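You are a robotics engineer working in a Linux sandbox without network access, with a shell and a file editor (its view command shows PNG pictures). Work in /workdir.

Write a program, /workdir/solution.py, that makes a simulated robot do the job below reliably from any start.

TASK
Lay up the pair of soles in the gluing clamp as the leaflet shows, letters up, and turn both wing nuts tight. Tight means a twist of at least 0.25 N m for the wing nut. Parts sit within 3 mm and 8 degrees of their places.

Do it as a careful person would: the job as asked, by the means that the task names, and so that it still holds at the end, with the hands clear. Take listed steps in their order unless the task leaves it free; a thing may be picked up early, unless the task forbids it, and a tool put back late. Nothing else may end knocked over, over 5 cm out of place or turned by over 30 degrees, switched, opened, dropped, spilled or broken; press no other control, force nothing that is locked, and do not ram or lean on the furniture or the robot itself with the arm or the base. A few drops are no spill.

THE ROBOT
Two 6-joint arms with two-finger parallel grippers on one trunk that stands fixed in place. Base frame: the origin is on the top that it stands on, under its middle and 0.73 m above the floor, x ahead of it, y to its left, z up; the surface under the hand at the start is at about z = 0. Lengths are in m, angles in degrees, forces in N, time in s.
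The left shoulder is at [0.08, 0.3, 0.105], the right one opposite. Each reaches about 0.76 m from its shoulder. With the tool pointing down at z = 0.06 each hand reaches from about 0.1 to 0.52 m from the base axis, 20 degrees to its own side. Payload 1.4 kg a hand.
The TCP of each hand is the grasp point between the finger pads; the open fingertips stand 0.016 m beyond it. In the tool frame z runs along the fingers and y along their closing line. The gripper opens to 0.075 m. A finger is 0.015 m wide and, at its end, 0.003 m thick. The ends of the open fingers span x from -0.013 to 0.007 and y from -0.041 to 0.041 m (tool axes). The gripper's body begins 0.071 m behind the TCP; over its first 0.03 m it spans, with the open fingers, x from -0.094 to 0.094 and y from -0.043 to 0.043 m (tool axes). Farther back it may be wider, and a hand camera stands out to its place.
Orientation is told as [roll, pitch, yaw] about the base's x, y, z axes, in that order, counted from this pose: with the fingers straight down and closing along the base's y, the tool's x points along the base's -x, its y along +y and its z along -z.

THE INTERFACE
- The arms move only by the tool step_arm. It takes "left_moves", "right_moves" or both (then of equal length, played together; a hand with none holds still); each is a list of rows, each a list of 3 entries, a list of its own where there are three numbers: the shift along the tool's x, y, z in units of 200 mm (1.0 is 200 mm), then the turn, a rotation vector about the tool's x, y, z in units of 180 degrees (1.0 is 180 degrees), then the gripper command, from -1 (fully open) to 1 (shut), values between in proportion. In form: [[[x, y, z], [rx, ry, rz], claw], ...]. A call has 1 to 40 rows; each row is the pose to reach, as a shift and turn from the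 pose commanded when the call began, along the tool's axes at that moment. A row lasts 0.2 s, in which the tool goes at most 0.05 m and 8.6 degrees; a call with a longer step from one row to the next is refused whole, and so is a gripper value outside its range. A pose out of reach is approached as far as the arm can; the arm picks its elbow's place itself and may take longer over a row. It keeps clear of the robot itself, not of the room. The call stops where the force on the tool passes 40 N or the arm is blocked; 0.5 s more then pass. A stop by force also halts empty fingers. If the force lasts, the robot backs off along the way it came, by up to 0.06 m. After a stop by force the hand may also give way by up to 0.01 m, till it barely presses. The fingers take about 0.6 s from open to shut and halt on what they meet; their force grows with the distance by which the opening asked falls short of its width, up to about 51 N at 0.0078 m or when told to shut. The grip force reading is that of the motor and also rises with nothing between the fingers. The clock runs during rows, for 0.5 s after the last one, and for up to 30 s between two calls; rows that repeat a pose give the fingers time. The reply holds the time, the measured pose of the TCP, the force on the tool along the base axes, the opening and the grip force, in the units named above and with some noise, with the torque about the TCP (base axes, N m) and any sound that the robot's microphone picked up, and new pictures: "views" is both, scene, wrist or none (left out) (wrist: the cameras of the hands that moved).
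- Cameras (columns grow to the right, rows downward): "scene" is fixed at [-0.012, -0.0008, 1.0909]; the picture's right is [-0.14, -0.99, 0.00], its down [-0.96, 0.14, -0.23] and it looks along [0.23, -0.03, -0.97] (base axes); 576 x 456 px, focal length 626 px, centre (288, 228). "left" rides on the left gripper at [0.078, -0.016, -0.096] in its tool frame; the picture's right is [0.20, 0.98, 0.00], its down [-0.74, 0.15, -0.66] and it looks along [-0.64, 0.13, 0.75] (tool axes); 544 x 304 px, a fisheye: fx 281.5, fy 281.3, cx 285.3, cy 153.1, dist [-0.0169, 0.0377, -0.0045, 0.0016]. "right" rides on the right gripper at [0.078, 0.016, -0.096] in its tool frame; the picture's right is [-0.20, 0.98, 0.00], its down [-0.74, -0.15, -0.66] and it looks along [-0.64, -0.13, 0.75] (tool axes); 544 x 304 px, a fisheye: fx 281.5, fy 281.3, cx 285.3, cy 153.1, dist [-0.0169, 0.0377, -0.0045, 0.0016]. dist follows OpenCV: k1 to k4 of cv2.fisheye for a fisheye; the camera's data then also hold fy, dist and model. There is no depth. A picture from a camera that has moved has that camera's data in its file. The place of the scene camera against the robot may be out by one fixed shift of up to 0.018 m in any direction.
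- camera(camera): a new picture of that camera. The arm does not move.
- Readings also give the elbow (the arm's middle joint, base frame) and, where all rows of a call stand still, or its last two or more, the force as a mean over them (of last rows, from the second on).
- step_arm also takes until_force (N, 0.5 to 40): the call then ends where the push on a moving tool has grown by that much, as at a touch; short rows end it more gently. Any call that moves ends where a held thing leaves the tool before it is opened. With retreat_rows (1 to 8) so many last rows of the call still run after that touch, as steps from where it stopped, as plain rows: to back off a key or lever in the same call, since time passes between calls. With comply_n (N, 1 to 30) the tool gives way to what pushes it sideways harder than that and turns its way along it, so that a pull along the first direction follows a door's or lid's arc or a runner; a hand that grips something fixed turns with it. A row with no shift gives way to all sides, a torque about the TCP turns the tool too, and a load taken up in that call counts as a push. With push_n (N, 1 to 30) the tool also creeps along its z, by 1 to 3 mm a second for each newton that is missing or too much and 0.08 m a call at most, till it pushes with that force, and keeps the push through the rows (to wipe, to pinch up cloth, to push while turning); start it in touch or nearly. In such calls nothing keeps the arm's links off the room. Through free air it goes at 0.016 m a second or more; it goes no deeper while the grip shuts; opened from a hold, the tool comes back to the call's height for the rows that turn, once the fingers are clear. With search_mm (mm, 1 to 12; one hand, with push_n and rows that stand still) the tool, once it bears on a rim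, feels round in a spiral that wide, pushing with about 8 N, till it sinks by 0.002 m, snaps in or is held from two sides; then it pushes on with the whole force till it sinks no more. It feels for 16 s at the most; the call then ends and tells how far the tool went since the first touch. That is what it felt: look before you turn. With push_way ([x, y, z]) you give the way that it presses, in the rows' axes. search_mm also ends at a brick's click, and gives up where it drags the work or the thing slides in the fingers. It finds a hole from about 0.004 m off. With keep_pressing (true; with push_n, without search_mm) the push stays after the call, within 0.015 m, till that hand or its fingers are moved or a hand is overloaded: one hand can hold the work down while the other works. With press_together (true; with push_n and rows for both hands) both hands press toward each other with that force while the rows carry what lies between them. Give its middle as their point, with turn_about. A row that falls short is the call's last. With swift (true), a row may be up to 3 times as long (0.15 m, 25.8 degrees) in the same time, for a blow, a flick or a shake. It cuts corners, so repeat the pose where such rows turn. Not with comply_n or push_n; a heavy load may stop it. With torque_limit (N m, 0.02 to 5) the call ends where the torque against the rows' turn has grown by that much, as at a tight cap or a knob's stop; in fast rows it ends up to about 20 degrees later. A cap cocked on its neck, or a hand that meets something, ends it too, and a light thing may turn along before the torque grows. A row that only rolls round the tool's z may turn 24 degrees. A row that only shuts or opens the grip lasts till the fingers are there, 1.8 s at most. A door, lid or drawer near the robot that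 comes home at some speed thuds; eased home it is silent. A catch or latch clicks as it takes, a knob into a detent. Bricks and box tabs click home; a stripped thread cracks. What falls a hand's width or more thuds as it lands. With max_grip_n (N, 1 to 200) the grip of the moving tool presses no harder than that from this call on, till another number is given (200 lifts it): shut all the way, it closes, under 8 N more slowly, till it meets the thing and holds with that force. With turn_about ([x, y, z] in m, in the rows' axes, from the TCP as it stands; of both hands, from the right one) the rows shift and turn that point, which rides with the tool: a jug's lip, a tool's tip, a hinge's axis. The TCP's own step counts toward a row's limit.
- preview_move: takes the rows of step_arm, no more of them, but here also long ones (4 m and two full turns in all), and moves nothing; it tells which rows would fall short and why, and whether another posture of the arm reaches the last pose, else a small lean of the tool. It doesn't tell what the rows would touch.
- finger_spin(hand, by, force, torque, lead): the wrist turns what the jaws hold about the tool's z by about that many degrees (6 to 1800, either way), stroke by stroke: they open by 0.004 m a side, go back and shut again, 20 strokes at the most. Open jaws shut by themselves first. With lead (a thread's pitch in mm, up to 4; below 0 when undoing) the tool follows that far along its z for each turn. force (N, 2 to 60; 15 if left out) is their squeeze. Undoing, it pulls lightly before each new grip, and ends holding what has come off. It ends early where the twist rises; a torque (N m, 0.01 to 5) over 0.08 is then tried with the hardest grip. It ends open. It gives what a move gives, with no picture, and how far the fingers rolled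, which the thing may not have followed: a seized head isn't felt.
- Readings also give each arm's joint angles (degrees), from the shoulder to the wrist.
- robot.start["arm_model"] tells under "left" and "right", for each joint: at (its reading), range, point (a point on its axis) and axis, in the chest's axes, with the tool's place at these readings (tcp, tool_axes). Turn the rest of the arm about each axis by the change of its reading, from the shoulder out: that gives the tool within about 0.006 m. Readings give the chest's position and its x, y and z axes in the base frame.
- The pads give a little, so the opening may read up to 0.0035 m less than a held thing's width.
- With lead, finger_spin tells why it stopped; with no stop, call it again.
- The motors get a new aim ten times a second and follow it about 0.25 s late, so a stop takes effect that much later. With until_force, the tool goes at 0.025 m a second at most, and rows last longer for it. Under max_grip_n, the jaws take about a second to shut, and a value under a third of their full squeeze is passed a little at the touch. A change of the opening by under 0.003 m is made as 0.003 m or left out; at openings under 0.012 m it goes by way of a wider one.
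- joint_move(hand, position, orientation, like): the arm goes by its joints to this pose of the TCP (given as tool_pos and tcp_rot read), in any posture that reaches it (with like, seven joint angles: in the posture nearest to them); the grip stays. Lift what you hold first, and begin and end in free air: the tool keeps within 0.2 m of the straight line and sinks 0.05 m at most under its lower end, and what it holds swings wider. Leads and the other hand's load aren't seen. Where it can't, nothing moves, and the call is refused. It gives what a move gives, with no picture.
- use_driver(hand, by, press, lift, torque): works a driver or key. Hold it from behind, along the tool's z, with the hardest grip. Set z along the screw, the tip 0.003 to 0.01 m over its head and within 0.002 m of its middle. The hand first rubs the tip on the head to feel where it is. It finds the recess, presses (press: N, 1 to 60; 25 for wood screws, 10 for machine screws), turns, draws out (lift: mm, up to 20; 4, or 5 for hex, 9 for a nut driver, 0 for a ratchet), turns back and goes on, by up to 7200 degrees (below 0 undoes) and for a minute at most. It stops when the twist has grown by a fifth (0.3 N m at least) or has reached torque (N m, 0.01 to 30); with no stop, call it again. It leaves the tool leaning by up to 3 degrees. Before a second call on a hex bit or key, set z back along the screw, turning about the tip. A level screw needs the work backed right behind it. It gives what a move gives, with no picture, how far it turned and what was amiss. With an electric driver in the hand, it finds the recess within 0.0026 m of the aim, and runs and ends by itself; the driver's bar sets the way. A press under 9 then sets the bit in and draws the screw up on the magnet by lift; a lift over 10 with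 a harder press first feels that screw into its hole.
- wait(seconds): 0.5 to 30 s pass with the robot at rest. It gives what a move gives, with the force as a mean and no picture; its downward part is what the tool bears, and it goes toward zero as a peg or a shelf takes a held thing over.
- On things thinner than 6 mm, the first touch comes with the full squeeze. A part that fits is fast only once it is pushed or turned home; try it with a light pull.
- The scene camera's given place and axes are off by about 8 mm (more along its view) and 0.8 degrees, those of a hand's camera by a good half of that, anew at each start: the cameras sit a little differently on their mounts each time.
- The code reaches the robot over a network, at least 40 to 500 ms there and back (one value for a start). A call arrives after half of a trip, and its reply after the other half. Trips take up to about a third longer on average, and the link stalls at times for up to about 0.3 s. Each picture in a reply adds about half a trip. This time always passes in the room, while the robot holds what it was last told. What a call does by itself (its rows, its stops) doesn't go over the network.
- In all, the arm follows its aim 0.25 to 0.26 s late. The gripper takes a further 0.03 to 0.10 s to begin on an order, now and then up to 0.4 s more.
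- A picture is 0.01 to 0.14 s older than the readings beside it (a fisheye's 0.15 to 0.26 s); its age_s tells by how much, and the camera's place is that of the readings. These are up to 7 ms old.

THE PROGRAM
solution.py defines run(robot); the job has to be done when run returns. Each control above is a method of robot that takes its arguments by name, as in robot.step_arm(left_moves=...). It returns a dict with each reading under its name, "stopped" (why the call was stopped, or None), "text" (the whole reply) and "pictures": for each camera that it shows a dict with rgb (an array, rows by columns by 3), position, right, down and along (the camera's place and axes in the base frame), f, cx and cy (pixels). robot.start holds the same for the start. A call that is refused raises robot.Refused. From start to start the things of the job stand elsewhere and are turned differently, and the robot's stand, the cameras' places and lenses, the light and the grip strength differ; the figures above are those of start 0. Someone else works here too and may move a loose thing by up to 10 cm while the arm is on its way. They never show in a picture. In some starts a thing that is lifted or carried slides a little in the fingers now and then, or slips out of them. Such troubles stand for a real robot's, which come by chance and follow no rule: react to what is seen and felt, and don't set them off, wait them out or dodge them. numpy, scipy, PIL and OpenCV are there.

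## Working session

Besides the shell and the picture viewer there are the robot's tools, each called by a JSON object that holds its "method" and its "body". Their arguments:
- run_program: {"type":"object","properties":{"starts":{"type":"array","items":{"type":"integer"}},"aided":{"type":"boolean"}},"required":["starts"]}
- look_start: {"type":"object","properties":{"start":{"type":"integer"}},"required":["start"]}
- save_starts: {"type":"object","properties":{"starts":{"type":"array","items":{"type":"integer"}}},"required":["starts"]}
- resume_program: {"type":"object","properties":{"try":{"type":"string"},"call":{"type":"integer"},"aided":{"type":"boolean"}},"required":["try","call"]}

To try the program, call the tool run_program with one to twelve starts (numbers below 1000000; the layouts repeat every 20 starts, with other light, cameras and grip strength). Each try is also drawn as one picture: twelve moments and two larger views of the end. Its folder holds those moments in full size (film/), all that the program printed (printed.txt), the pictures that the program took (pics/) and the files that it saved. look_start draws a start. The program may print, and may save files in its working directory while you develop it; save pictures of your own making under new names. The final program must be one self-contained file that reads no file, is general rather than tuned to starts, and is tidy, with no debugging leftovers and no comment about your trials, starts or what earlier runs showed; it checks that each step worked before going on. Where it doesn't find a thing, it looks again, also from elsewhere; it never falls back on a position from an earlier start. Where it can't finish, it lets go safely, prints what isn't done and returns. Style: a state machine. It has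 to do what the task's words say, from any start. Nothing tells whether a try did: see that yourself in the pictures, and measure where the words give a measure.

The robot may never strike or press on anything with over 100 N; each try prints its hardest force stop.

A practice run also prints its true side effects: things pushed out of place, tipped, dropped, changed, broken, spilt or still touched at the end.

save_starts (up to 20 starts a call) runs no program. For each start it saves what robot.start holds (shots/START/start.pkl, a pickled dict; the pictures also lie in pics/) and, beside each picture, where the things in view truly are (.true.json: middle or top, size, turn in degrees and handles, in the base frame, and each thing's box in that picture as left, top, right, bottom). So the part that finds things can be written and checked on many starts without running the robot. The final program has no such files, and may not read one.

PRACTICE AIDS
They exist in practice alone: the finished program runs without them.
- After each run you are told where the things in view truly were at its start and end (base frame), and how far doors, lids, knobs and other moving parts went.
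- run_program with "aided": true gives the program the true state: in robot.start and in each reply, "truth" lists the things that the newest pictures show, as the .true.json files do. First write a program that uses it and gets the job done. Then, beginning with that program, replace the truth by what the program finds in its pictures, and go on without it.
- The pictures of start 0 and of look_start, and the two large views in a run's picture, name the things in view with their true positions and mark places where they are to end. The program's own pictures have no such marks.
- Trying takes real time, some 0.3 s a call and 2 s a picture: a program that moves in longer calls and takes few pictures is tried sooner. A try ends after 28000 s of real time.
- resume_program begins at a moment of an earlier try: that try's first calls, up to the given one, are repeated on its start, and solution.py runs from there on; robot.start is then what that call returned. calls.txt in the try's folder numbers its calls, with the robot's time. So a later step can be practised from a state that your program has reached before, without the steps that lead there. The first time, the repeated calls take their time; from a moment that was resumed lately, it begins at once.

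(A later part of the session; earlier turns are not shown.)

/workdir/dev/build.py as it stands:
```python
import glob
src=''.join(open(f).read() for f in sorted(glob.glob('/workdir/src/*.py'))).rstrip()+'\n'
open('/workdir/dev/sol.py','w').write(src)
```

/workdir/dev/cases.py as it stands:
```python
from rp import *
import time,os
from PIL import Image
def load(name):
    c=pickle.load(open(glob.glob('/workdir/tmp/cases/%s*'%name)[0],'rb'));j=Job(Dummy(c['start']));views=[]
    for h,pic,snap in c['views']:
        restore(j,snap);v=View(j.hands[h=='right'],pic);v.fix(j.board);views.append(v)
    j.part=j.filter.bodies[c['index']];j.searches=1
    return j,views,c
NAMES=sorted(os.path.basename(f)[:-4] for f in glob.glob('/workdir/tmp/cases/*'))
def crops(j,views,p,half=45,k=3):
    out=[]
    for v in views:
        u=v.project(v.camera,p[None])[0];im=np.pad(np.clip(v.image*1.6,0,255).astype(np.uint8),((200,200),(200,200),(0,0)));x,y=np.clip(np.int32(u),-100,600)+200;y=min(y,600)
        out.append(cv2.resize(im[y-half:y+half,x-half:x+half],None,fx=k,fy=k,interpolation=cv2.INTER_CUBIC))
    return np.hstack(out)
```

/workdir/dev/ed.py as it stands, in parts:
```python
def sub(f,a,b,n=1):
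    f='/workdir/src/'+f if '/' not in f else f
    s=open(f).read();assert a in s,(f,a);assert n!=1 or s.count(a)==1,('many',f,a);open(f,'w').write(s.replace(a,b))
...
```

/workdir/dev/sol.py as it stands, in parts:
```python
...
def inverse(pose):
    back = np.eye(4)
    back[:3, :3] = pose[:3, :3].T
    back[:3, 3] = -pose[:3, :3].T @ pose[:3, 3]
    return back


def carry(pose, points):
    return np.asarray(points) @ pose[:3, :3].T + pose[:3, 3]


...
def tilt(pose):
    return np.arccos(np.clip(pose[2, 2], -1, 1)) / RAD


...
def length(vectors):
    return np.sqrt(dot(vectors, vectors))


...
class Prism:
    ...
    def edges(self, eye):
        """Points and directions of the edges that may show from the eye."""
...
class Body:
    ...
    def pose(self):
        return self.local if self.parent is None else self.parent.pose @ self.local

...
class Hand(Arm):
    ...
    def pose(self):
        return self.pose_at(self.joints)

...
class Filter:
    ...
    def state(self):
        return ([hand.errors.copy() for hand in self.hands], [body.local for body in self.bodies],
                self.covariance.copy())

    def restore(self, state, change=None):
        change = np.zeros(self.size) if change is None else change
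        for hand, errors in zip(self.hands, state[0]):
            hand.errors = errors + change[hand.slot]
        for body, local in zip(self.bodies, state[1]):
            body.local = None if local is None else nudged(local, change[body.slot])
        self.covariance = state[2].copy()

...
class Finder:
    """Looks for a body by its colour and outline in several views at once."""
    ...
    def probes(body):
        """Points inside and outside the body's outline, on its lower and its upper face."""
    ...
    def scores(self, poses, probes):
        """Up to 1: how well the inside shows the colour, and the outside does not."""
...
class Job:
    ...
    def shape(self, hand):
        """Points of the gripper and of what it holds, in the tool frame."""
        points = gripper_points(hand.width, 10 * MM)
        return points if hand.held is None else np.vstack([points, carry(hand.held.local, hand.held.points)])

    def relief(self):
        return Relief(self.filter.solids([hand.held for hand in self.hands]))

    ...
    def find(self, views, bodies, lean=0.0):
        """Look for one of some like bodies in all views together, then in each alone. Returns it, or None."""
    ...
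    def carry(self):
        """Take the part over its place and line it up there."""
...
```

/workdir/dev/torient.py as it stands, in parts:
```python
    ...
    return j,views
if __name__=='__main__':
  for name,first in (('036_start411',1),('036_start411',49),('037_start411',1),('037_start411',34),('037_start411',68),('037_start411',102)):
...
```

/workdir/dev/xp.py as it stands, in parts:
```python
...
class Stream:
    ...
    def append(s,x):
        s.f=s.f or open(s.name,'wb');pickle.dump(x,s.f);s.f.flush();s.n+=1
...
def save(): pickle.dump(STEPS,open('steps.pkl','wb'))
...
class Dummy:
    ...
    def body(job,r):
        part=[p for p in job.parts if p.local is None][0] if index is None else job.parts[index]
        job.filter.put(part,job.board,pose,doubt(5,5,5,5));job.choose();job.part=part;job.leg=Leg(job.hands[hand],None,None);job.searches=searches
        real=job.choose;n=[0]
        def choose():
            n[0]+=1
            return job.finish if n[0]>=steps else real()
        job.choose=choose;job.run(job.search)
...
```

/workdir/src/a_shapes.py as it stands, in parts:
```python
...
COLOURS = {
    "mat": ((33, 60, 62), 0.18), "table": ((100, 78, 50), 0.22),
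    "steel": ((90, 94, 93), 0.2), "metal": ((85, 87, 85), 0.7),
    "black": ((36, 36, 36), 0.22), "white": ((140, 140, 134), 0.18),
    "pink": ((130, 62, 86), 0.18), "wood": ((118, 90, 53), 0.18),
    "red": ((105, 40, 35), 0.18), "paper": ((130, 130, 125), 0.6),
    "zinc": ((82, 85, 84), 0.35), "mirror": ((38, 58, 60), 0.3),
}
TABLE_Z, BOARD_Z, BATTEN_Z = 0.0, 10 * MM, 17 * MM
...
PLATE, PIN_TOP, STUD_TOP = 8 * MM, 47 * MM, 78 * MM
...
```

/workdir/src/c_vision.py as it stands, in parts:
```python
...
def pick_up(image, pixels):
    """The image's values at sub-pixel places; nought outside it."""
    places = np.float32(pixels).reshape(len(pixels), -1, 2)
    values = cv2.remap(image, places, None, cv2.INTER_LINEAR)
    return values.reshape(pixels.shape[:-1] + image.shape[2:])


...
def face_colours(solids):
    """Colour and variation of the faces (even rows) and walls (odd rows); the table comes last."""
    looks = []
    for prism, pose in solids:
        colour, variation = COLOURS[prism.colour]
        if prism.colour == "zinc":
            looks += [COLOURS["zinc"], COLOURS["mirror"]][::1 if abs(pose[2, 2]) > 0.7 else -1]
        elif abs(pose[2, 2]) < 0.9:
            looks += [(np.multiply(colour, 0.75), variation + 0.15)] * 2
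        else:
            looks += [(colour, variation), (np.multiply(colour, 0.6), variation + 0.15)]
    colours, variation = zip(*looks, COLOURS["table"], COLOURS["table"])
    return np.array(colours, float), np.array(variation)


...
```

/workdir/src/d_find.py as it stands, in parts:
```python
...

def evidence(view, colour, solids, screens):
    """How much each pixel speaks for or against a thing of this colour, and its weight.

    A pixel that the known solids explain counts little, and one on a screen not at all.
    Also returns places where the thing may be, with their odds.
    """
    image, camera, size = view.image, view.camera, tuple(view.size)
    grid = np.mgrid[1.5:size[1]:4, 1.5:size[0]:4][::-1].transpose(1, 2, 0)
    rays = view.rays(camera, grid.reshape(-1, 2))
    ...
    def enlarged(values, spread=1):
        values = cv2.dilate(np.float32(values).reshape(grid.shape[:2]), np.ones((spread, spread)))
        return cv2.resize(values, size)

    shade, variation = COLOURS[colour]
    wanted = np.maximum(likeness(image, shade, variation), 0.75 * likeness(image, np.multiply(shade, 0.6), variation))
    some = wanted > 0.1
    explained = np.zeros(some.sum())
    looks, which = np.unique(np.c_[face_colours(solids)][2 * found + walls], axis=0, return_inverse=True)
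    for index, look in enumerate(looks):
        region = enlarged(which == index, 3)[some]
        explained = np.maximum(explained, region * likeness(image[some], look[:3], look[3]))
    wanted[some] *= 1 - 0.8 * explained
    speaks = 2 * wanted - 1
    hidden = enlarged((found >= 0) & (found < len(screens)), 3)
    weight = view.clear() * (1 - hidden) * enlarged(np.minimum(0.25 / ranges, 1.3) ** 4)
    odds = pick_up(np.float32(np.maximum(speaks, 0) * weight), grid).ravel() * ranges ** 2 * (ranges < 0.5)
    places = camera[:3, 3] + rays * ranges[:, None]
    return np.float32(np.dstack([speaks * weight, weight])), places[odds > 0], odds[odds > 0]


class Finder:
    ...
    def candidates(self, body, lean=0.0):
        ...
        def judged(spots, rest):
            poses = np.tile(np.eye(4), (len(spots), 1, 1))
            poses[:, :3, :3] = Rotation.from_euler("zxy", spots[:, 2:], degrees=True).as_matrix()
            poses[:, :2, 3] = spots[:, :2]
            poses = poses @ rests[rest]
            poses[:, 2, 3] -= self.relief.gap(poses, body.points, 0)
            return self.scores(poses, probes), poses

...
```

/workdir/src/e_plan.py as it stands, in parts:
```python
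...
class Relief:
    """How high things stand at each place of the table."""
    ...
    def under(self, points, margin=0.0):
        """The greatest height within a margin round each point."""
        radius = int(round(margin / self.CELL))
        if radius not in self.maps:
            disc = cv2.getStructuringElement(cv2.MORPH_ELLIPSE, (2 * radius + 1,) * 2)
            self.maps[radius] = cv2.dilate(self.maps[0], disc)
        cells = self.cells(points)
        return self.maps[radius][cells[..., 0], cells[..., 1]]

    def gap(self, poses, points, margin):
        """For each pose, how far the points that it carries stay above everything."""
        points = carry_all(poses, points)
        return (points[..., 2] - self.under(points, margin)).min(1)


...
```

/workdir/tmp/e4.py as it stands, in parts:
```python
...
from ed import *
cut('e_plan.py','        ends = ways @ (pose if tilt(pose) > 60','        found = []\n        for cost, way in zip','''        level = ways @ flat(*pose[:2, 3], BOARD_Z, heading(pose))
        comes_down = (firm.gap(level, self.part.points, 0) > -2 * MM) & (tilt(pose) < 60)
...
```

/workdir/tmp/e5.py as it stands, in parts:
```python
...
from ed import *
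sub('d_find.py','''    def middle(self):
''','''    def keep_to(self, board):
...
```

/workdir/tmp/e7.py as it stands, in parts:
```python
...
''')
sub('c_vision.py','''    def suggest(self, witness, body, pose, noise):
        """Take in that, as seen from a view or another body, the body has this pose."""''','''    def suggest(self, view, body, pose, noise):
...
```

View /workdir/tmp/a.png

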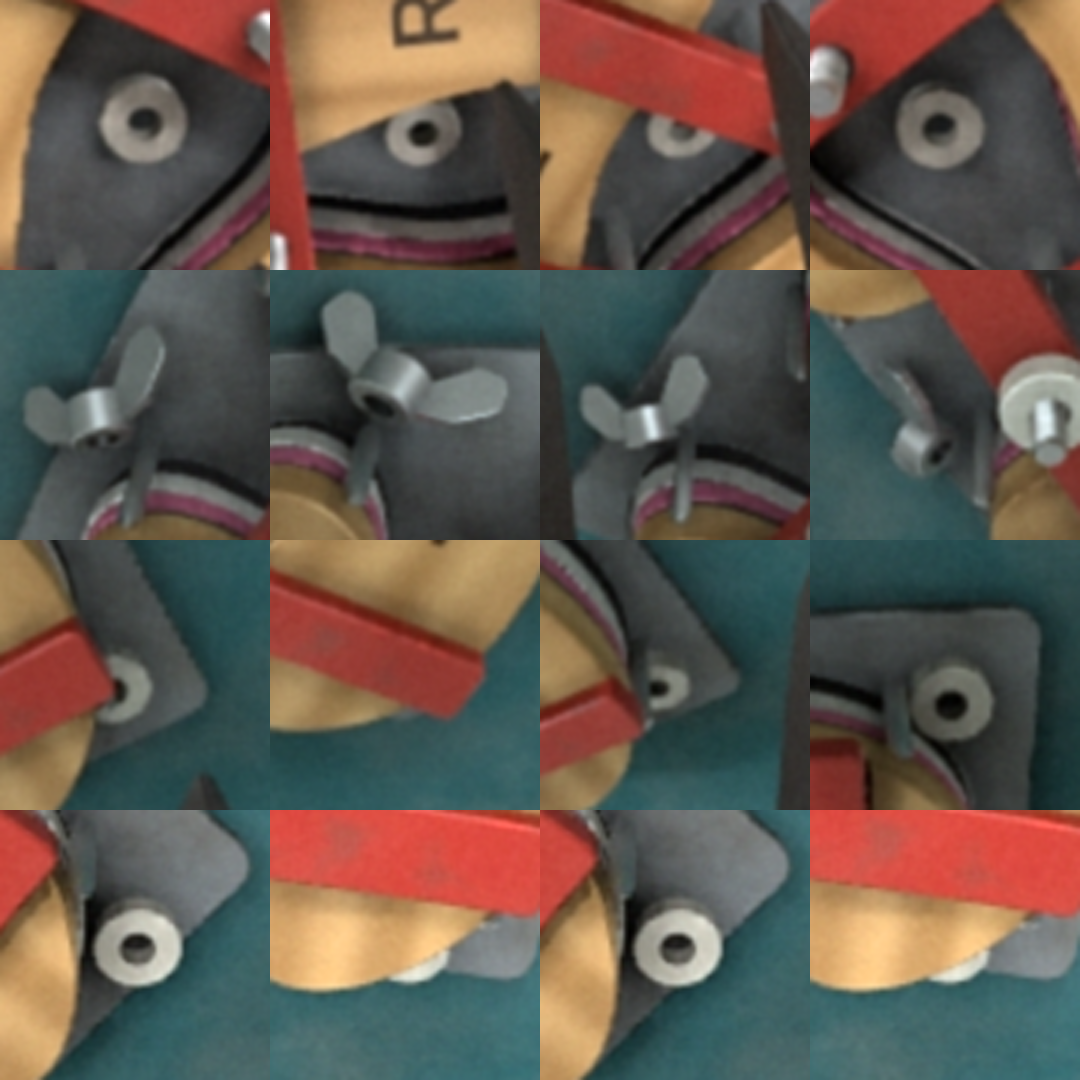

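```bash
cd /workdir/dev; export OMP_NUM_THREADS=1 OPENBLAS_NUM_THREADS=1; cat > tcase.py <<'E'
from cases import *
import sys
HAND={'507_419':(.001,0,.008),'514_398':(.075,.081,.008),'509_518':(-.086,-.024,.009)}
def centre(b,pose): return carry(pose,b.points.mean(0))
def test(n,seed=0,verbose=False):
    j,views,c=load(n);part=j.part;j.filter.random=np.random.default_rng(seed)
    T=HAND.get(n[:7]);T=carry(j.bed.pose,T) if T else None if c['truth'] is None else (j.bed.pose@c['truth'])[:3,3]
    sup=Finder.support;cand=Finder.candidates;log=[];scores={}
    def candidates(s,b,lean=0.):
        out=cand(s,b,lean)
        for k,(sc,p) in enumerate(out): scores[p.tobytes()]=(k,sc,len(s.views))
        return out
    def support(s,b,par,pose,lean):
        q=sup(s,b,par,pose,lean);log.append((lean,*scores[pose.tobytes()],q,T is not None and length(b.pose[:3,3]-T)<.009,inverse(j.bed.pose)@b.pose));return q
    Finder.support,Finder.candidates=support,candidates;t=time.time()
    if c['drop'] is not None: j.origin_hint=carry(j.bed.pose,c['drop'])
    try: stage=next((k for k,(vs,lean) in enumerate(((views[:2],0),(views,0),(views,8))) if (k!=1 or len(views)>2) and j.find(vs,[part],lean)),None)
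    finally: Finder.support,Finder.candidates=sup,cand
    ok=stage is not None and T is not None and length(part.pose[:3,3]-T)<.009
    best=lambda true:max([(l[2]+l[4],l[2],l[4],l[1],l[3]) for l in log if l[5]==true],default=(0,0,0,0,0))
    print('%-16s v%d stage %s %s true s%.2f q%.2f #%d/v%d | false s%.2f q%.2f #%d/v%d %.0fs'%(n,len(views),stage,'OK  ' if ok else 'NONE' if stage is None else '??  ' if T is None else 'BAD ',*best(True)[1:],*best(False)[1:],time.time()-t),'' if ok or stage is None else fmt(inverse(j.bed.pose)@part.pose),flush=True)
    if verbose:
        for l in log: print('    lean %d #%d s%.2f v%d q%.2f %s'%l[:6],fmt(l[6]))
    return j,views,c
if __name__=='__main__':
    a=sys.argv[1:]
    for n in (NAMES[int(a[0])::2] if a[0] in '01' else a): test(n,int(os.environ.get('SEED',0)),'V' in os.environ)
E
(python3 tcase.py 0 > ../tmp/c0.txt 2>&1 &  python3 tcase.py 1 > ../tmp/c1.txt 2>&1; wait); sort ../tmp/c0.txt ../tmp/c1.txt | tee ../tmp/base.txt
```

```text
200_574_washer   v4 stage 2 OK   true s0.66 q0.90 #0/v4 | false s0.17 q0.13 #1/v1 6s 
200_623_washer   v4 stage 2 OK   true s0.52 q0.89 #2/v4 | false s0.52 q0.88 #1/v4 6s 
200_713_nut      v4 stage 2 OK   true s0.56 q0.68 #0/v1 | false s0.17 q0.75 #8/v4 16s 
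203_589_washer   v4 stage 2 OK   true s0.69 q0.89 #0/v4 | false s0.19 q0.11 #1/v2 6s 
203_639_washer   v2 stage 0 OK   true s0.88 q0.89 #0/v2 | false s0.00 q0.00 #0/v0 1s 
203_687_nut      v4 stage 2 BAD  true s0.00 q0.00 #0/v0 | false s0.58 q0.73 #0/v4 16s (128.0 -60.8 11.0 | yaw 124.5 tilt 115.2)
206_475_washer   v4 stage 2 OK   true s0.55 q0.87 #0/v4 | false s0.28 q0.17 #1/v1 7s 
206_545_nut      v2 stage None NONE true s0.00 q0.00 #0/v0 | false s0.31 q0.60 #8/v1 12s 
209_527_washer   v4 stage 2 ??   true s0.00 q0.00 #0/v0 | false s0.22 q0.67 #1/v4 6s (144.6 -89.5 -3.8 | yaw 5.1 tilt 50.8)
211_786_washer   v4 stage 2 OK   true s0.78 q0.93 #0/v4 | false s0.22 q0.27 #1/v1 6s 
212_659_washer   v4 stage 2 OK   true s0.48 q0.93 #0/v4 | false s0.28 q0.16 #0/v1 6s 
212_708_nut      v4 stage None NONE true s0.00 q0.00 #0/v0 | false s0.53 q0.43 #0/v1 20s 
325_469_nut      v2 stage 0 OK   true s0.36 q0.88 #0/v2 | false s0.00 q0.00 #0/v0 1s 
500_322_washer   v4 stage 2 OK   true s0.60 q0.91 #0/v4 | false s0.19 q0.11 #3/v4 7s 
500_381_washer   v2 stage 0 OK   true s0.18 q0.90 #0/v2 | false s0.00 q0.00 #0/v0 1s 
501_389_nut      v2 stage 0 OK   true s0.47 q0.81 #0/v2 | false s0.00 q0.00 #0/v0 1s 
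501_527_nut      v2 stage 0 OK   true s0.43 q0.91 #0/v2 | false s0.00 q0.00 #0/v0 1s 
502_425_washer   v4 stage 2 OK   true s0.41 q0.89 #0/v4 | false s0.28 q0.25 #2/v4 7s 
502_551_nut      v2 stage 0 OK   true s0.43 q0.92 #0/v2 | false s0.00 q0.00 #0/v0 1s 
502_670_nut      v2 stage 0 OK   true s0.56 q0.77 #0/v2 | false s0.46 q0.32 #2/v2 1s 
503_378_washer   v4 stage 2 OK   true s0.84 q0.89 #0/v4 | false s0.33 q0.15 #0/v1 7s 
503_470_nut      v4 stage 2 OK   true s0.57 q0.73 #0/v4 | false s0.25 q0.63 #21/v1 16s 
503_626_nut      v4 stage 2 OK   true s0.53 q0.68 #0/v4 | false s0.51 q0.26 #0/v1 16s 
506_419_washer   v4 stage 0 OK   true s0.81 q0.84 #0/v2 | false s0.00 q0.00 #0/v0 1s 
506_651_nut      v2 stage 0 OK   true s0.54 q0.80 #0/v2 | false s0.00 q0.00 #0/v0 1s 
507_419_washer   v4 stage None NONE true s0.00 q0.00 #0/v0 | false s0.42 q0.57 #1/v1 9s 
508_572_nut      v2 stage 0 OK   true s0.64 q0.87 #0/v2 | false s0.00 q0.00 #0/v0 1s 
509_518_nut      v4 stage None NONE true s0.17 q0.69 #16/v1 | false s0.28 q0.50 #2/v1 23s 
513_389_nut      v2 stage 0 OK   true s0.38 q0.84 #0/v2 | false s0.00 q0.00 #0/v0 1s 
513_509_nut      v2 stage 0 OK   true s0.41 q0.87 #0/v2 | false s0.00 q0.00 #0/v0 1s 
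514_339_washer   v4 stage 2 OK   true s0.76 q0.94 #1/v4 | false s0.18 q0.09 #1/v1 6s 
514_398_washer   v4 stage 2 BAD  true s0.00 q0.00 #0/v0 | false s0.27 q0.81 #3/v1 8s (-100.3 55.9 10.8 | yaw 89.3 tilt 87.1)
516_353_washer   v2 stage 0 OK   true s0.42 q0.95 #0/v2 | false s0.00 q0.00 #0/v0 1s 
517_401_washer   v4 stage 2 OK   true s0.62 q0.91 #0/v4 | false s0.18 q0.27 #1/v4 6s 
```

```bash
cd /workdir/dev; export OMP_NUM_THREADS=1 OPENBLAS_NUM_THREADS=1; cat > tmp_t.py <<'E'
from cases import *
rows=[]
for n in ('206_545','209_527','212_708'):
    j,views,c=load(n);print(n,fmt(j.bed.pose))
    rows.append(np.hstack([np.clip(v.image*1.5,0,255).astype(np.uint8)[:250,30:-30] for v in (views*2)[:4]]))
Image.fromarray(np.vstack(rows)).save('/workdir/tmp/a.png')
E
python3 tmp_t.py; grep -A22 "545\] ## The nut" ../runs/030_start206/trace.txt | cut -c1-130; grep -A22 "708\] ## The nut" ../runs/030_start212/trace.txt | cut -c1-130
```

```text
206_545 (234.7 -62.2 10.4 | yaw 0.9 tilt 0.2)
209_527 (242.5 -83.2 10.5 | yaw 91.2 tilt 0.3)
212_708 (283.0 -163.7 10.8 | yaw 0.4 tilt 0.5)
[545] ## The nut slipped out of the fingers
[547] dropped -> search
[550]  fit bed q0.86 n461 d0.9mm 0.1deg
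[552]  fit bed q0.80 n471 d0.1mm 0.3deg
[552]    cand nut q0.68 (335.5 25.0 15.6 | yaw 94.5 tilt 91.7)
[552]    cand nut q0.83 (329.5 -130.9 26.4 | yaw -124.2 tilt 89.1)
[552] search -> plan
[552] ## No way found to carry the nut
[552] plan -> survey
[586] survey: bed (232.9 -62.5 10.4 | yaw 0.9 tilt 0.3) board (282.1 -61.5 -0.1 | yaw 0.9 tilt 0.2) 
     nut LOST 
     nut (355.5 -224.3 17.4 | yaw 90.5 tilt 90.3)
[586] survey -> plan
[586] ## The nut was not found; looking again
[586] plan -> survey
[620] survey: bed (233.0 -62.1 10.5 | yaw 1.0 tilt 0.3) board (282.1 -61.6 -0.1 | yaw 0.9 tilt 0.3) 
     nut LOST 
     nut (355.8 -224.0 17.3 | yaw 88.9 tilt 89.3)
[620] survey -> plan
[620] ## The nut was not found; looking again
[620] plan -> survey
[654] survey: bed (232.9 -62.2 10.5 | yaw 0.9 tilt 0.3) board (282.1 -61.6 -0.1 | yaw 0.9 tilt 0.3) 
     nut LOST 
[708] ## The nut slipped out of the fingers
[710] dropped -> search
[713]  fit bed q0.83 n532 d0.7mm 0.3deg
[715]  fit bed q0.82 n416 d0.6mm 0.3deg
[717]  fit bed q0.81 n690 d1.4mm 0.2deg
[719]  fit bed q0.77 n502 d0.6mm 0.2deg
[719]    cand nut q0.67 (168.8 -208.2 17.8 | yaw -62.0 tilt 88.7)
[719] search -> survey
[753] survey: bed (281.3 -163.6 10.8 | yaw 0.5 tilt 0.5) board (331.1 -162.3 -0.9 | yaw 0.4 tilt 0.1) 
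     nut (374.9 -237.6 25.5 | yaw -119.5 tilt 88.7) 
     nut (399.2 38.9 17.3 | yaw 70.3 tilt 88.5)
[753] survey -> plan
[753] ## No way found to carry the nut
[753] plan -> survey
[787] survey: bed (281.3 -163.8 10.8 | yaw 0.4 tilt 0.5) board (331.2 -162.6 -0.9 | yaw 0.4 tilt 0.2) 
     nut (361.0 -83.7 49.0 | yaw -64.3 tilt 89.2) 
     nut (398.8 38.4 16.8 | yaw 70.3 tilt 88.6)
[787] survey -> plan
[787] ## No way found to carry the nut
[787] plan -> survey
[821] survey: bed (281.3 -163.8 10.8 | yaw 0.4 tilt 0.5) board (331.2 -162.6 -0.9 | yaw 0.4 tilt 0.3) 
     nut (485.1 206.6 10.0 | yaw -80.2 tilt 48.2) 
     nut (399.5 39.0 16.5 | yaw 70.4 tilt 88.4)
```

View /workdir/tmp/a.png

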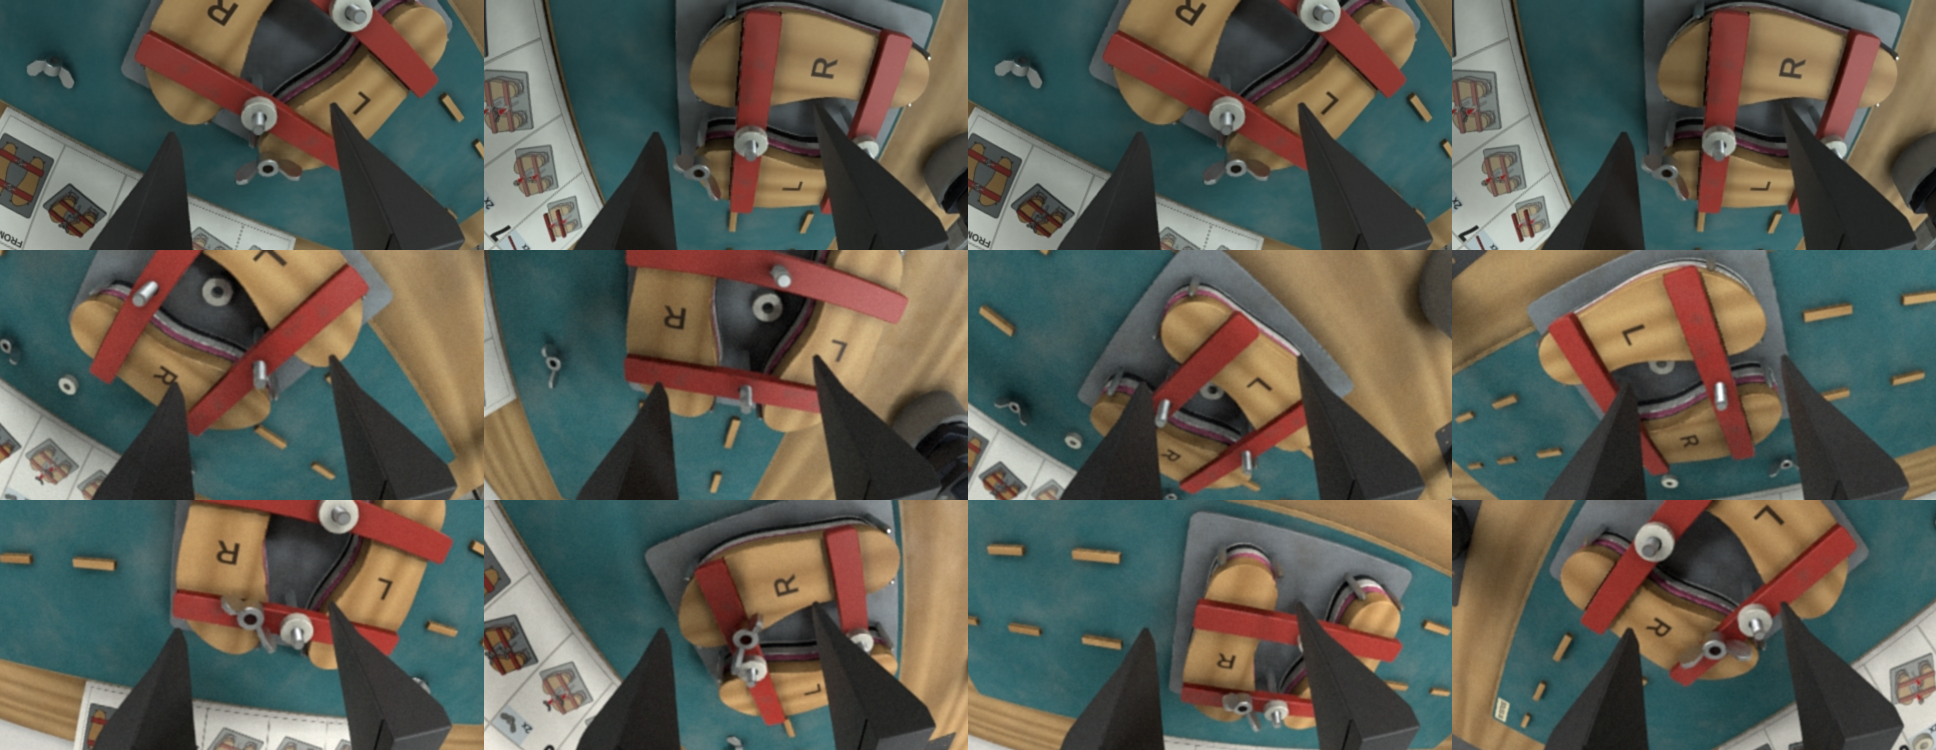

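```bash
cd /workdir/dev; export OMP_NUM_THREADS=1 OPENBLAS_NUM_THREADS=1; cat ed.py; cat > tmp_t.py <<'E'
from cases import *
rows=[]
# colours of wings on wood / red
for n,p in (('206_545',(.075,.03,.06)),('212_708',(.04,-.03,.066))):
    j,views,c=load(n);print(n,fmt(j.bed.pose))
    rows.append(crops(j,(views*2)[:4],carry(j.bed.pose,p),45,4))
Image.fromarray(np.vstack(rows)).save('/workdir/tmp/a.png')
E
python3 tmp_t.py
```

```text
def sub(f,a,b,n=1):
    f='/workdir/src/'+f if '/' not in f else f
    s=open(f).read();assert a in s,(f,a);assert n!=1 or s.count(a)==1,('many',f,a);open(f,'w').write(s.replace(a,b))
def cut(f,a,b,new):
    """replace from the start of a up to (not including) b"""
    f='/workdir/src/'+f if '/' not in f else f
    s=open(f).read();i=s.index(a);j=s.index(b,i+1) if b else len(s);open(f,'w').write(s[:i]+new+s[j:])
206_545 (234.7 -62.2 10.4 | yaw 0.9 tilt 0.2)
212_708 (283.0 -163.7 10.8 | yaw 0.4 tilt 0.5)
```

View /workdir/tmp/a.png

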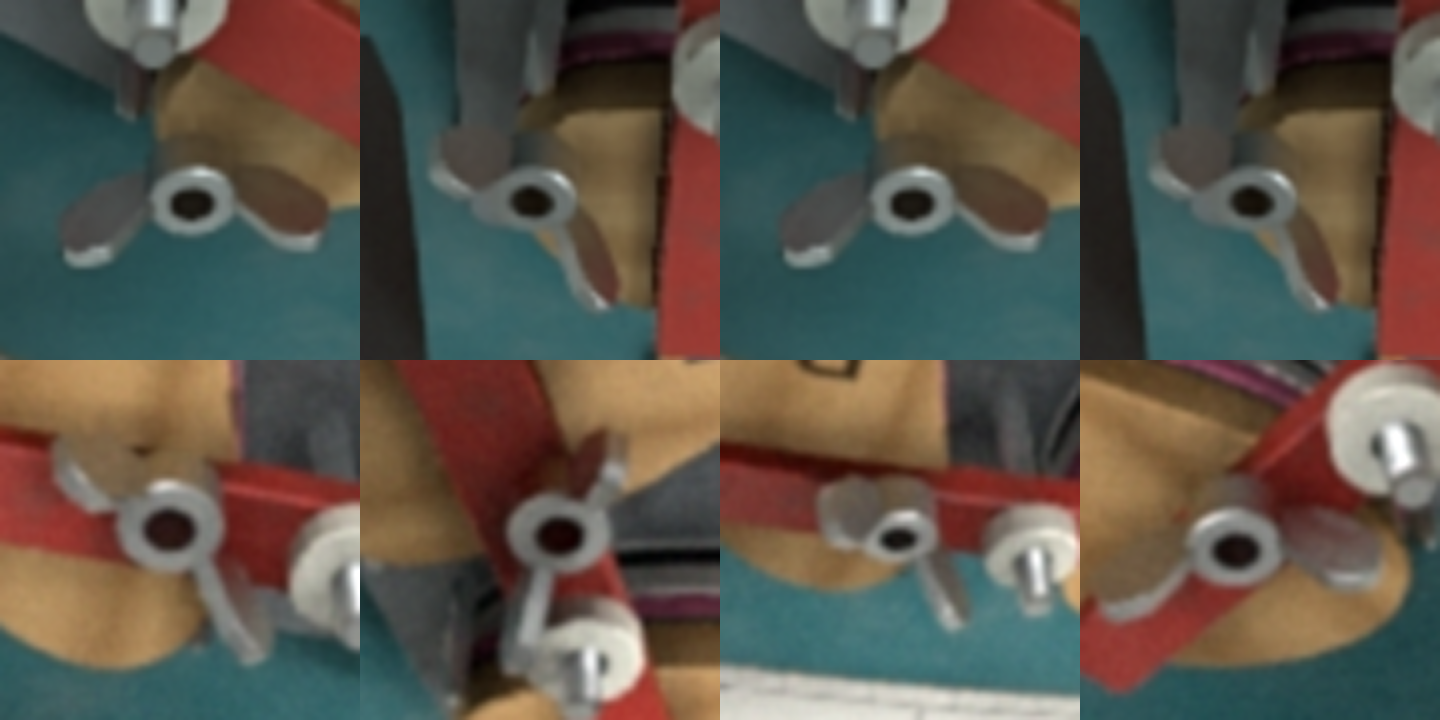

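```bash
cd /workdir/dev; export OMP_NUM_THREADS=1 OPENBLAS_NUM_THREADS=1; cat > tmp_e.py <<'E'
from ed import *
sub('a_shapes.py','''    "zinc": ((82, 85, 84), 0.35), "mirror": ((38, 58, 60), 0.3),''','''    "zinc": ((82, 85, 84), 0.35), "mirrored mat": ((38, 58, 60), 0.3), "mirrored stack": ((66, 55, 50), 0.3),''')
sub('c_vision.py','''            looks += [COLOURS["zinc"], COLOURS["mirror"]][::1 if abs(pose[2, 2]) > 0.7 else -1]''','''            upright = COLOURS["mirrored stack" if pose[2, 3] > BOARD_Z + PIN_TOP else "mirrored mat"]
            looks += [COLOURS["zinc"], upright][::1 if abs(pose[2, 2]) > 0.7 else -1]''')
sub('d_find.py','''def evidence(view''','''def brighter(shades, mask):
    """From 0 to 1: how clearly each place of a mask is brighter than those round it."""
    # Black and white by turns outside the mask leave the median alone.
    filled = np.where(mask, shades, np.indices(mask.shape).sum(0) % 2 * 255)
    usual = cv2.medianBlur(np.uint8(np.minimum(filled, 255)), 15)
    return mask * np.interp(shades / (usual + 1.0), (1.15, 1.35), (0, 1))


def evidence(view''')
sub('d_find.py','''    wanted[some] *= 1 - 0.8 * explained
''','''    # The plate may lie in deep shade, and then a white thing on it looks like steel in the light.
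    plate = np.isin(found, [index for index, (prism, _) in enumerate(solids) if prism.colour == "steel"])
    explained *= 1 - enlarged(brighter(pick_up(image, grid).mean(2), plate.reshape(grid.shape[:2])))[some]
    wanted[some] *= 1 - 0.8 * explained
''')
sub('d_find.py','''self.relief.gap(poses, body.points, 0)
            return self.scores''','''self.relief.gap(poses, body.points, 0 if body.long else -Relief.CELL)
            return self.scores''')
sub('e_plan.py','''        """The greatest height within a margin round each point."""''','''        """The greatest height within a margin round each point; the least, if the margin is negative."""''')
sub('e_plan.py','''(2 * radius + 1,) * 2)
            self.maps[radius] = cv2.dilate(self.maps[0], disc)''','''(2 * abs(radius) + 1,) * 2)
            self.maps[radius] = (cv2.dilate if radius > 0 else cv2.erode)(self.maps[0], disc)''')
E
python3 tmp_e.py && python3 build.py; sed -i "s/^HAND={/HAND={'206_545':(.083,.028,.051),'212_708':(.04,-.035,.058),'209_527':(-.003,0,.008),'203_687':(.128,-.061,.011),/" tcase.py
V=1 python3 tcase.py 507_419 514_398 209_527 | cut -c1-130 | grep -v "q0\.[0-2]" ; V=1 python3 tcase.py 509_518 206_545 212_708 | cut -c1-130 | awk '!/q0\.[0-3]/ || /stage/'
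```

```text
    lean 0 #0 s0.55 v2 q0.86 True (-4.4 -0.5 7.9 | yaw -58.6 tilt 0.2)
    lean 0 #1 s0.21 v2 q0.79 True (75.4 76.6 8.0 | yaw -112.2 tilt 0.1)
    lean 0 #0 s0.55 v2 q0.79 True (-4.2 7.5 8.0 | yaw 134.8 tilt 0.3)
509_518          v4 stage 0 BAD  true s0.22 q0.55 #4/v1 | false s0.19 q0.77 #23/v1 3s (-100.5 -11.4 17.9 | yaw 91.4 tilt 90.1)
    lean 5 #10 s0.23 v2 q0.42 False (-83.7 -39.3 13.2 | yaw -146.8 tilt 92.4)
    lean 5 #13 s0.22 v2 q0.45 False (-111.2 -16.1 9.6 | yaw 61.0 tilt 92.6)
    lean 5 #0 s0.26 v1 q0.46 False (-83.9 -38.7 14.8 | yaw -140.8 tilt 92.9)
    lean 5 #4 s0.22 v1 q0.55 True (-85.4 -25.6 12.9 | yaw -110.1 tilt 92.5)
    lean 5 #23 s0.19 v1 q0.77 False (-100.5 -11.4 17.9 | yaw 91.4 tilt 90.1)
206_545          v2 stage 2 OK   true s0.41 q0.69 #0/v2 | false s0.39 q0.37 #3/v2 7s 
    lean 0 #2 s0.29 v2 q0.68 True (77.2 33.3 50.6 | yaw -49.3 tilt 0.3)
    lean 0 #4 s0.29 v2 q0.44 False (119.4 67.0 -0.2 | yaw -66.0 tilt 0.2)
    lean 5 #16 s0.20 v1 q0.41 False (98.5 24.9 16.1 | yaw -100.3 tilt 92.4)
    lean 5 #20 s0.20 v1 q0.41 False (97.3 -39.9 15.9 | yaw -90.9 tilt 92.3)
    lean 8 #0 s0.41 v2 q0.69 True (76.8 33.8 51.2 | yaw 132.1 tilt 2.3)
    lean 8 #4 s0.39 v2 q0.69 True (77.1 33.8 51.3 | yaw -48.7 tilt 2.7)
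    lean 8 #6 s0.38 v2 q0.69 True (77.4 34.4 50.6 | yaw -47.7 tilt 3.3)
    lean 8 #15 s0.34 v2 q0.69 True (77.3 34.4 50.5 | yaw -47.4 tilt 3.1)
    lean 8 #21 s0.32 v2 q0.64 True (78.2 35.2 49.3 | yaw -47.0 tilt 3.6)
212_708          v4 stage 2 OK   true s0.40 q0.70 #0/v4 | false s0.34 q0.30 #4/v4 12s 
    lean 5 #3 s0.15 v4 q0.43 False (15.5 19.0 53.4 | yaw -57.8 tilt 92.3)
    lean 8 #0 s0.40 v4 q0.70 True (35.3 -32.2 58.8 | yaw 50.9 tilt 1.3)
    lean 8 #1 s0.36 v4 q0.71 True (35.3 -32.2 58.8 | yaw 50.8 tilt 1.3)
    lean 8 #2 s0.36 v4 q0.70 True (35.6 -32.3 58.3 | yaw 51.0 tilt 1.5)
    lean 8 #6 s0.34 v4 q0.68 True (35.5 -32.1 58.5 | yaw 50.9 tilt 1.3)
    lean 8 #8 s0.33 v4 q0.70 True (35.9 -34.2 59.1 | yaw -129.4 tilt 1.1)
    lean 8 #9 s0.32 v4 q0.45 True (36.7 -33.7 57.9 | yaw -137.3 tilt 9.4)
```

```bash
cd /workdir/dev; export OMP_NUM_THREADS=1 OPENBLAS_NUM_THREADS=1; cat > tcase2.py <<'E'
from tcase import *
def stats(n,seed=0):
    j,views,c=load(n);part=j.part;F=j.filter;F.random=np.random.default_rng(seed)
    T=HAND.get(n[:7]);T=carry(j.bed.pose,T) if T else (j.bed.pose@c['truth'])[:3,3]
    out=[];start=F.state()
    for lean in (0,8):
        screens=[p for p in j.parts if p.known and not lean];colour=part.prisms[0].colour
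        finder=Finder(F,views,colour,screens);probes=finder.probes(part)
        for k,scout in enumerate([finder]+[Finder(F,[v],colour,screens) for v in views]):
            twins=[t.pose for t in F.bodies if t.known and t.kind==part.kind]
            for s,pose in scout.candidates(part,lean)[:24 if part.kind=='nut' else 5]:
                if s<=.15 or any(length((pose-t)[:2,3])<=.018 for t in twins): continue
                for v in views: v.edges=None
                q=finder.support(part,j.board,pose,lean or 5*(tilt(pose)>30))
                ns=[(len(v.edges.fits),v.edges.fits.sum()) for v in views if v.edges is not None]
                post=finder.scores(part.pose[None],probes)[0]
                d=length(part.pose[:3,3]-T);gap=finder.relief.gap(part.pose[None],part.points,0)[0]
                if q>.45: out.append((n,lean,k,s,post,q,len(ns),sum(x[0] for x in ns),d,gap,inverse(j.bed.pose)@part.pose))
                F.restore(start)
    return out
if __name__=='__main__':
    k=int(sys.argv[1]);pickle.dump([x for n in NAMES[k::2] for seed in (0,1) for x in stats(n,seed)],open('/workdir/tmp/st%d.pkl'%k,'wb'))
E
time (python3 tcase2.py 0 &  python3 tcase2.py 1; wait)
cat > tmp_t.py <<'E'
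from cases import *
S=pickle.load(open('/workdir/tmp/st0.pkl','rb'))+pickle.load(open('/workdir/tmp/st1.pkl','rb'))
for n in NAMES:
    t=[s for s in S if s[0]==n and s[8]<.009];f=[s for s in S if s[0]==n and s[8]>=.012]
    F=lambda s:'l%d k%d s%.2f post%.2f q%.2f v%d n%3d gap%3.0f'%(*s[1:8],s[9]*1e3)
    print('%-15s'%n,'T',F(max(t,key=lambda s:s[4]+s[5])) if t else '-',' | F',F(max(f,key=lambda s:s[4]+s[5])) if f else '-')
print('false with q>.6')
for s in sorted([s for s in S if s[8]>=.012 and s[5]>.6],key=lambda s:-s[4])[:25]: print('%-15s'%s[0],F(s),fmt(s[10]))
E
python3 tmp_t.py
```

```text
200_574_washer  T l8 k0 s0.66 post0.60 q0.91 v3 n144 gap -1  | F -
200_623_washer  T l8 k2 s0.40 post0.44 q0.88 v2 n 60 gap -0  | F -
200_713_nut     T l8 k2 s0.54 post0.56 q0.67 v3 n197 gap -1  | F l0 k2 s0.25 post0.10 q0.64 v1 n 17 gap-35
203_589_washer  T l8 k2 s0.59 post0.67 q0.90 v3 n178 gap -0  | F -
203_639_washer  T l0 k1 s0.86 post0.87 q0.91 v2 n129 gap -0  | F -
203_687_nut     T l8 k4 s0.51 post0.47 q0.75 v3 n215 gap -2  | F l8 k4 s0.35 post0.30 q0.52 v3 n 83 gap-10
206_475_washer  T l8 k2 s0.79 post0.69 q0.91 v3 n 77 gap -0  | F l8 k4 s0.60 post0.46 q0.50 v3 n 71 gap  1
206_545_nut     T l8 k2 s0.32 post0.39 q0.71 v2 n186 gap -1  | F l8 k0 s0.36 post0.34 q0.59 v1 n 22 gap  1
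209_527_washer  T l0 k0 s0.53 post0.52 q0.79 v2 n 90 gap -0  | F -
211_786_washer  T l8 k3 s0.71 post0.70 q0.94 v3 n164 gap -1  | F -
212_659_washer  T l8 k2 s0.69 post0.60 q0.95 v3 n142 gap -1  | F -
212_708_nut     T l8 k4 s0.53 post0.34 q0.70 v3 n283 gap  1  | F -
325_469_nut     T l8 k1 s0.32 post0.26 q0.91 v2 n143 gap -0  | F l8 k1 s0.30 post0.17 q0.45 v2 n101 gap-12
500_322_washer  T l8 k1 s0.72 post0.48 q0.92 v3 n141 gap -2  | F l8 k2 s0.45 post0.37 q0.53 v3 n 81 gap -2
500_381_washer  T l0 k1 s0.62 post0.56 q0.90 v1 n 46 gap -0  | F l8 k2 s0.29 post0.28 q0.52 v1 n 41 gap  5
501_389_nut     T l8 k0 s0.37 post0.45 q0.89 v1 n 40 gap -4  | F l0 k1 s0.29 post0.30 q0.50 v2 n 55 gap-10
501_527_nut     T l8 k0 s0.42 post0.29 q0.91 v2 n143 gap -1  | F -
502_425_washer  T l8 k4 s0.43 post0.34 q0.91 v3 n137 gap -3  | F l8 k3 s0.25 post0.01 q0.83 v1 n 24 gap -6
502_551_nut     T l8 k0 s0.43 post0.28 q0.95 v2 n143 gap -2  | F l8 k0 s0.34 post0.25 q0.54 v2 n 32 gap -4
502_670_nut     T l8 k2 s0.36 post0.60 q0.85 v2 n102 gap -0  | F -
503_378_washer  T l8 k0 s0.84 post0.80 q0.89 v3 n181 gap -1  | F l0 k2 s0.15 post0.10 q0.50 v1 n 11 gap-42
503_470_nut     T l8 k2 s0.53 post0.49 q0.75 v3 n198 gap -2  | F l0 k0 s0.25 post0.15 q0.71 v1 n 16 gap-29
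503_626_nut     T l8 k2 s0.53 post0.59 q0.69 v3 n215 gap -1  | F l8 k3 s0.33 post0.37 q0.53 v3 n 98 gap-12
506_419_washer  T l8 k4 s0.87 post0.75 q0.86 v3 n135 gap -2  | F -
506_651_nut     T l8 k2 s0.47 post0.54 q0.90 v2 n 81 gap -7  | F l8 k1 s0.41 post0.28 q0.47 v2 n123 gap -7
507_419_washer  T l0 k4 s0.53 post0.47 q0.91 v3 n125 gap -0  | F l8 k3 s0.42 post0.31 q0.60 v1 n 35 gap -8
508_572_nut     T l8 k1 s0.59 post0.56 q0.90 v2 n104 gap -3  | F l8 k1 s0.45 post0.35 q0.51 v2 n107 gap  1
509_518_nut     T l8 k2 s0.36 post0.19 q0.68 v3 n 73 gap -7  | F l0 k4 s0.21 post0.15 q0.54 v2 n 34 gap-50
513_389_nut     T l0 k1 s0.41 post0.31 q0.86 v2 n135 gap -0  | F l8 k0 s0.37 post0.30 q0.54 v1 n 19 gap-46
513_509_nut     T l0 k1 s0.43 post0.32 q0.87 v2 n138 gap  0  | F l8 k0 s0.34 post0.26 q0.47 v2 n141 gap -6
514_339_washer  T l8 k1 s0.86 post0.72 q0.94 v3 n149 gap -1  | F -
514_398_washer  T l0 k0 s0.31 post0.29 q0.92 v3 n 91 gap-42  | F l8 k0 s0.22 post0.03 q0.82 v1 n 23 gap -5
516_353_washer  T l8 k0 s0.42 post0.41 q0.95 v2 n105 gap  0  | F -
517_401_washer  T l8 k2 s0.52 post0.52 q0.89 v2 n 66 gap -2  | F -
false with q>.6
503_470_nut     l8 k3 s0.35 post0.20 q0.67 v1 n 10 gap-49 (-8.1 -14.1 16.2 | yaw 169.8 tilt 66.3)
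206_545_nut     l0 k0 s0.23 post0.18 q0.62 v1 n 40 gap -2 (95.4 79.8 14.6 | yaw 91.0 tilt 91.9)
503_470_nut     l8 k0 s0.29 post0.17 q0.65 v1 n 15 gap -0 (92.4 -3.9 16.9 | yaw -51.1 tilt 89.9)
503_470_nut     l0 k0 s0.25 post0.15 q0.71 v1 n 16 gap-29 (101.0 -9.4 16.5 | yaw -88.6 tilt 84.9)
200_713_nut     l0 k2 s0.25 post0.10 q0.64 v1 n 17 gap-35 (99.0 -76.8 13.4 | yaw -89.2 tilt 94.5)
503_470_nut     l0 k4 s0.21 post0.09 q0.67 v1 n 13 gap-38 (95.7 -47.4 14.7 | yaw -113.3 tilt 92.4)
506_651_nut     l0 k2 s0.17 post0.08 q0.67 v1 n 22 gap-41 (98.5 -5.2 17.6 | yaw -94.1 tilt 93.7)
506_651_nut     l0 k2 s0.17 post0.07 q0.61 v1 n 13 gap-39 (97.5 -10.6 12.9 | yaw -93.0 tilt 90.0)
514_398_washer  l8 k0 s0.22 post0.05 q0.71 v1 n 12 gap -6 (-93.0 -8.5 12.7 | yaw -91.1 tilt 90.4)
514_398_washer  l8 k0 s0.22 post0.04 q0.76 v1 n 20 gap -8 (-100.6 -9.0 10.6 | yaw 89.0 tilt 87.8)
514_398_washer  l8 k3 s0.28 post0.03 q0.70 v1 n 25 gap -6 (-100.2 90.8 13.4 | yaw 89.2 tilt 86.6)
514_398_washer  l8 k0 s0.22 post0.03 q0.82 v1 n 23 gap -5 (-100.6 -10.6 13.7 | yaw 89.2 tilt 87.2)
502_425_washer  l8 k3 s0.26 post0.02 q0.80 v1 n 20 gap -9 (-100.2 50.7 10.1 | yaw 90.6 tilt 88.5)
502_425_washer  l8 k3 s0.25 post0.02 q0.79 v1 n 19 gap -9 (-100.1 78.1 9.6 | yaw 88.9 tilt 88.6)
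502_425_washer  l8 k3 s0.26 post0.01 q0.82 v1 n 23 gap -6 (-100.1 35.1 12.4 | yaw 89.7 tilt 87.8)
502_425_washer  l8 k3 s0.25 post0.01 q0.83 v1 n 24 gap -6 (-100.3 68.1 13.1 | yaw 90.4 tilt 88.2)
514_398_washer  l8 k3 s0.26 post0.01 q0.81 v1 n 22 gap -6 (-100.4 23.1 12.5 | yaw 89.8 tilt 87.4)
502_425_washer  l8 k3 s0.27 post0.01 q0.75 v1 n 15 gap -5 (-100.2 40.4 13.6 | yaw 89.9 tilt 88.0)
514_398_washer  l8 k3 s0.26 post0.00 q0.82 v1 n 23 gap -7 (-100.4 61.7 12.3 | yaw 89.7 tilt 87.1)
real	6m32.244s
user	10m58.785s
sys	0m19.689s
```

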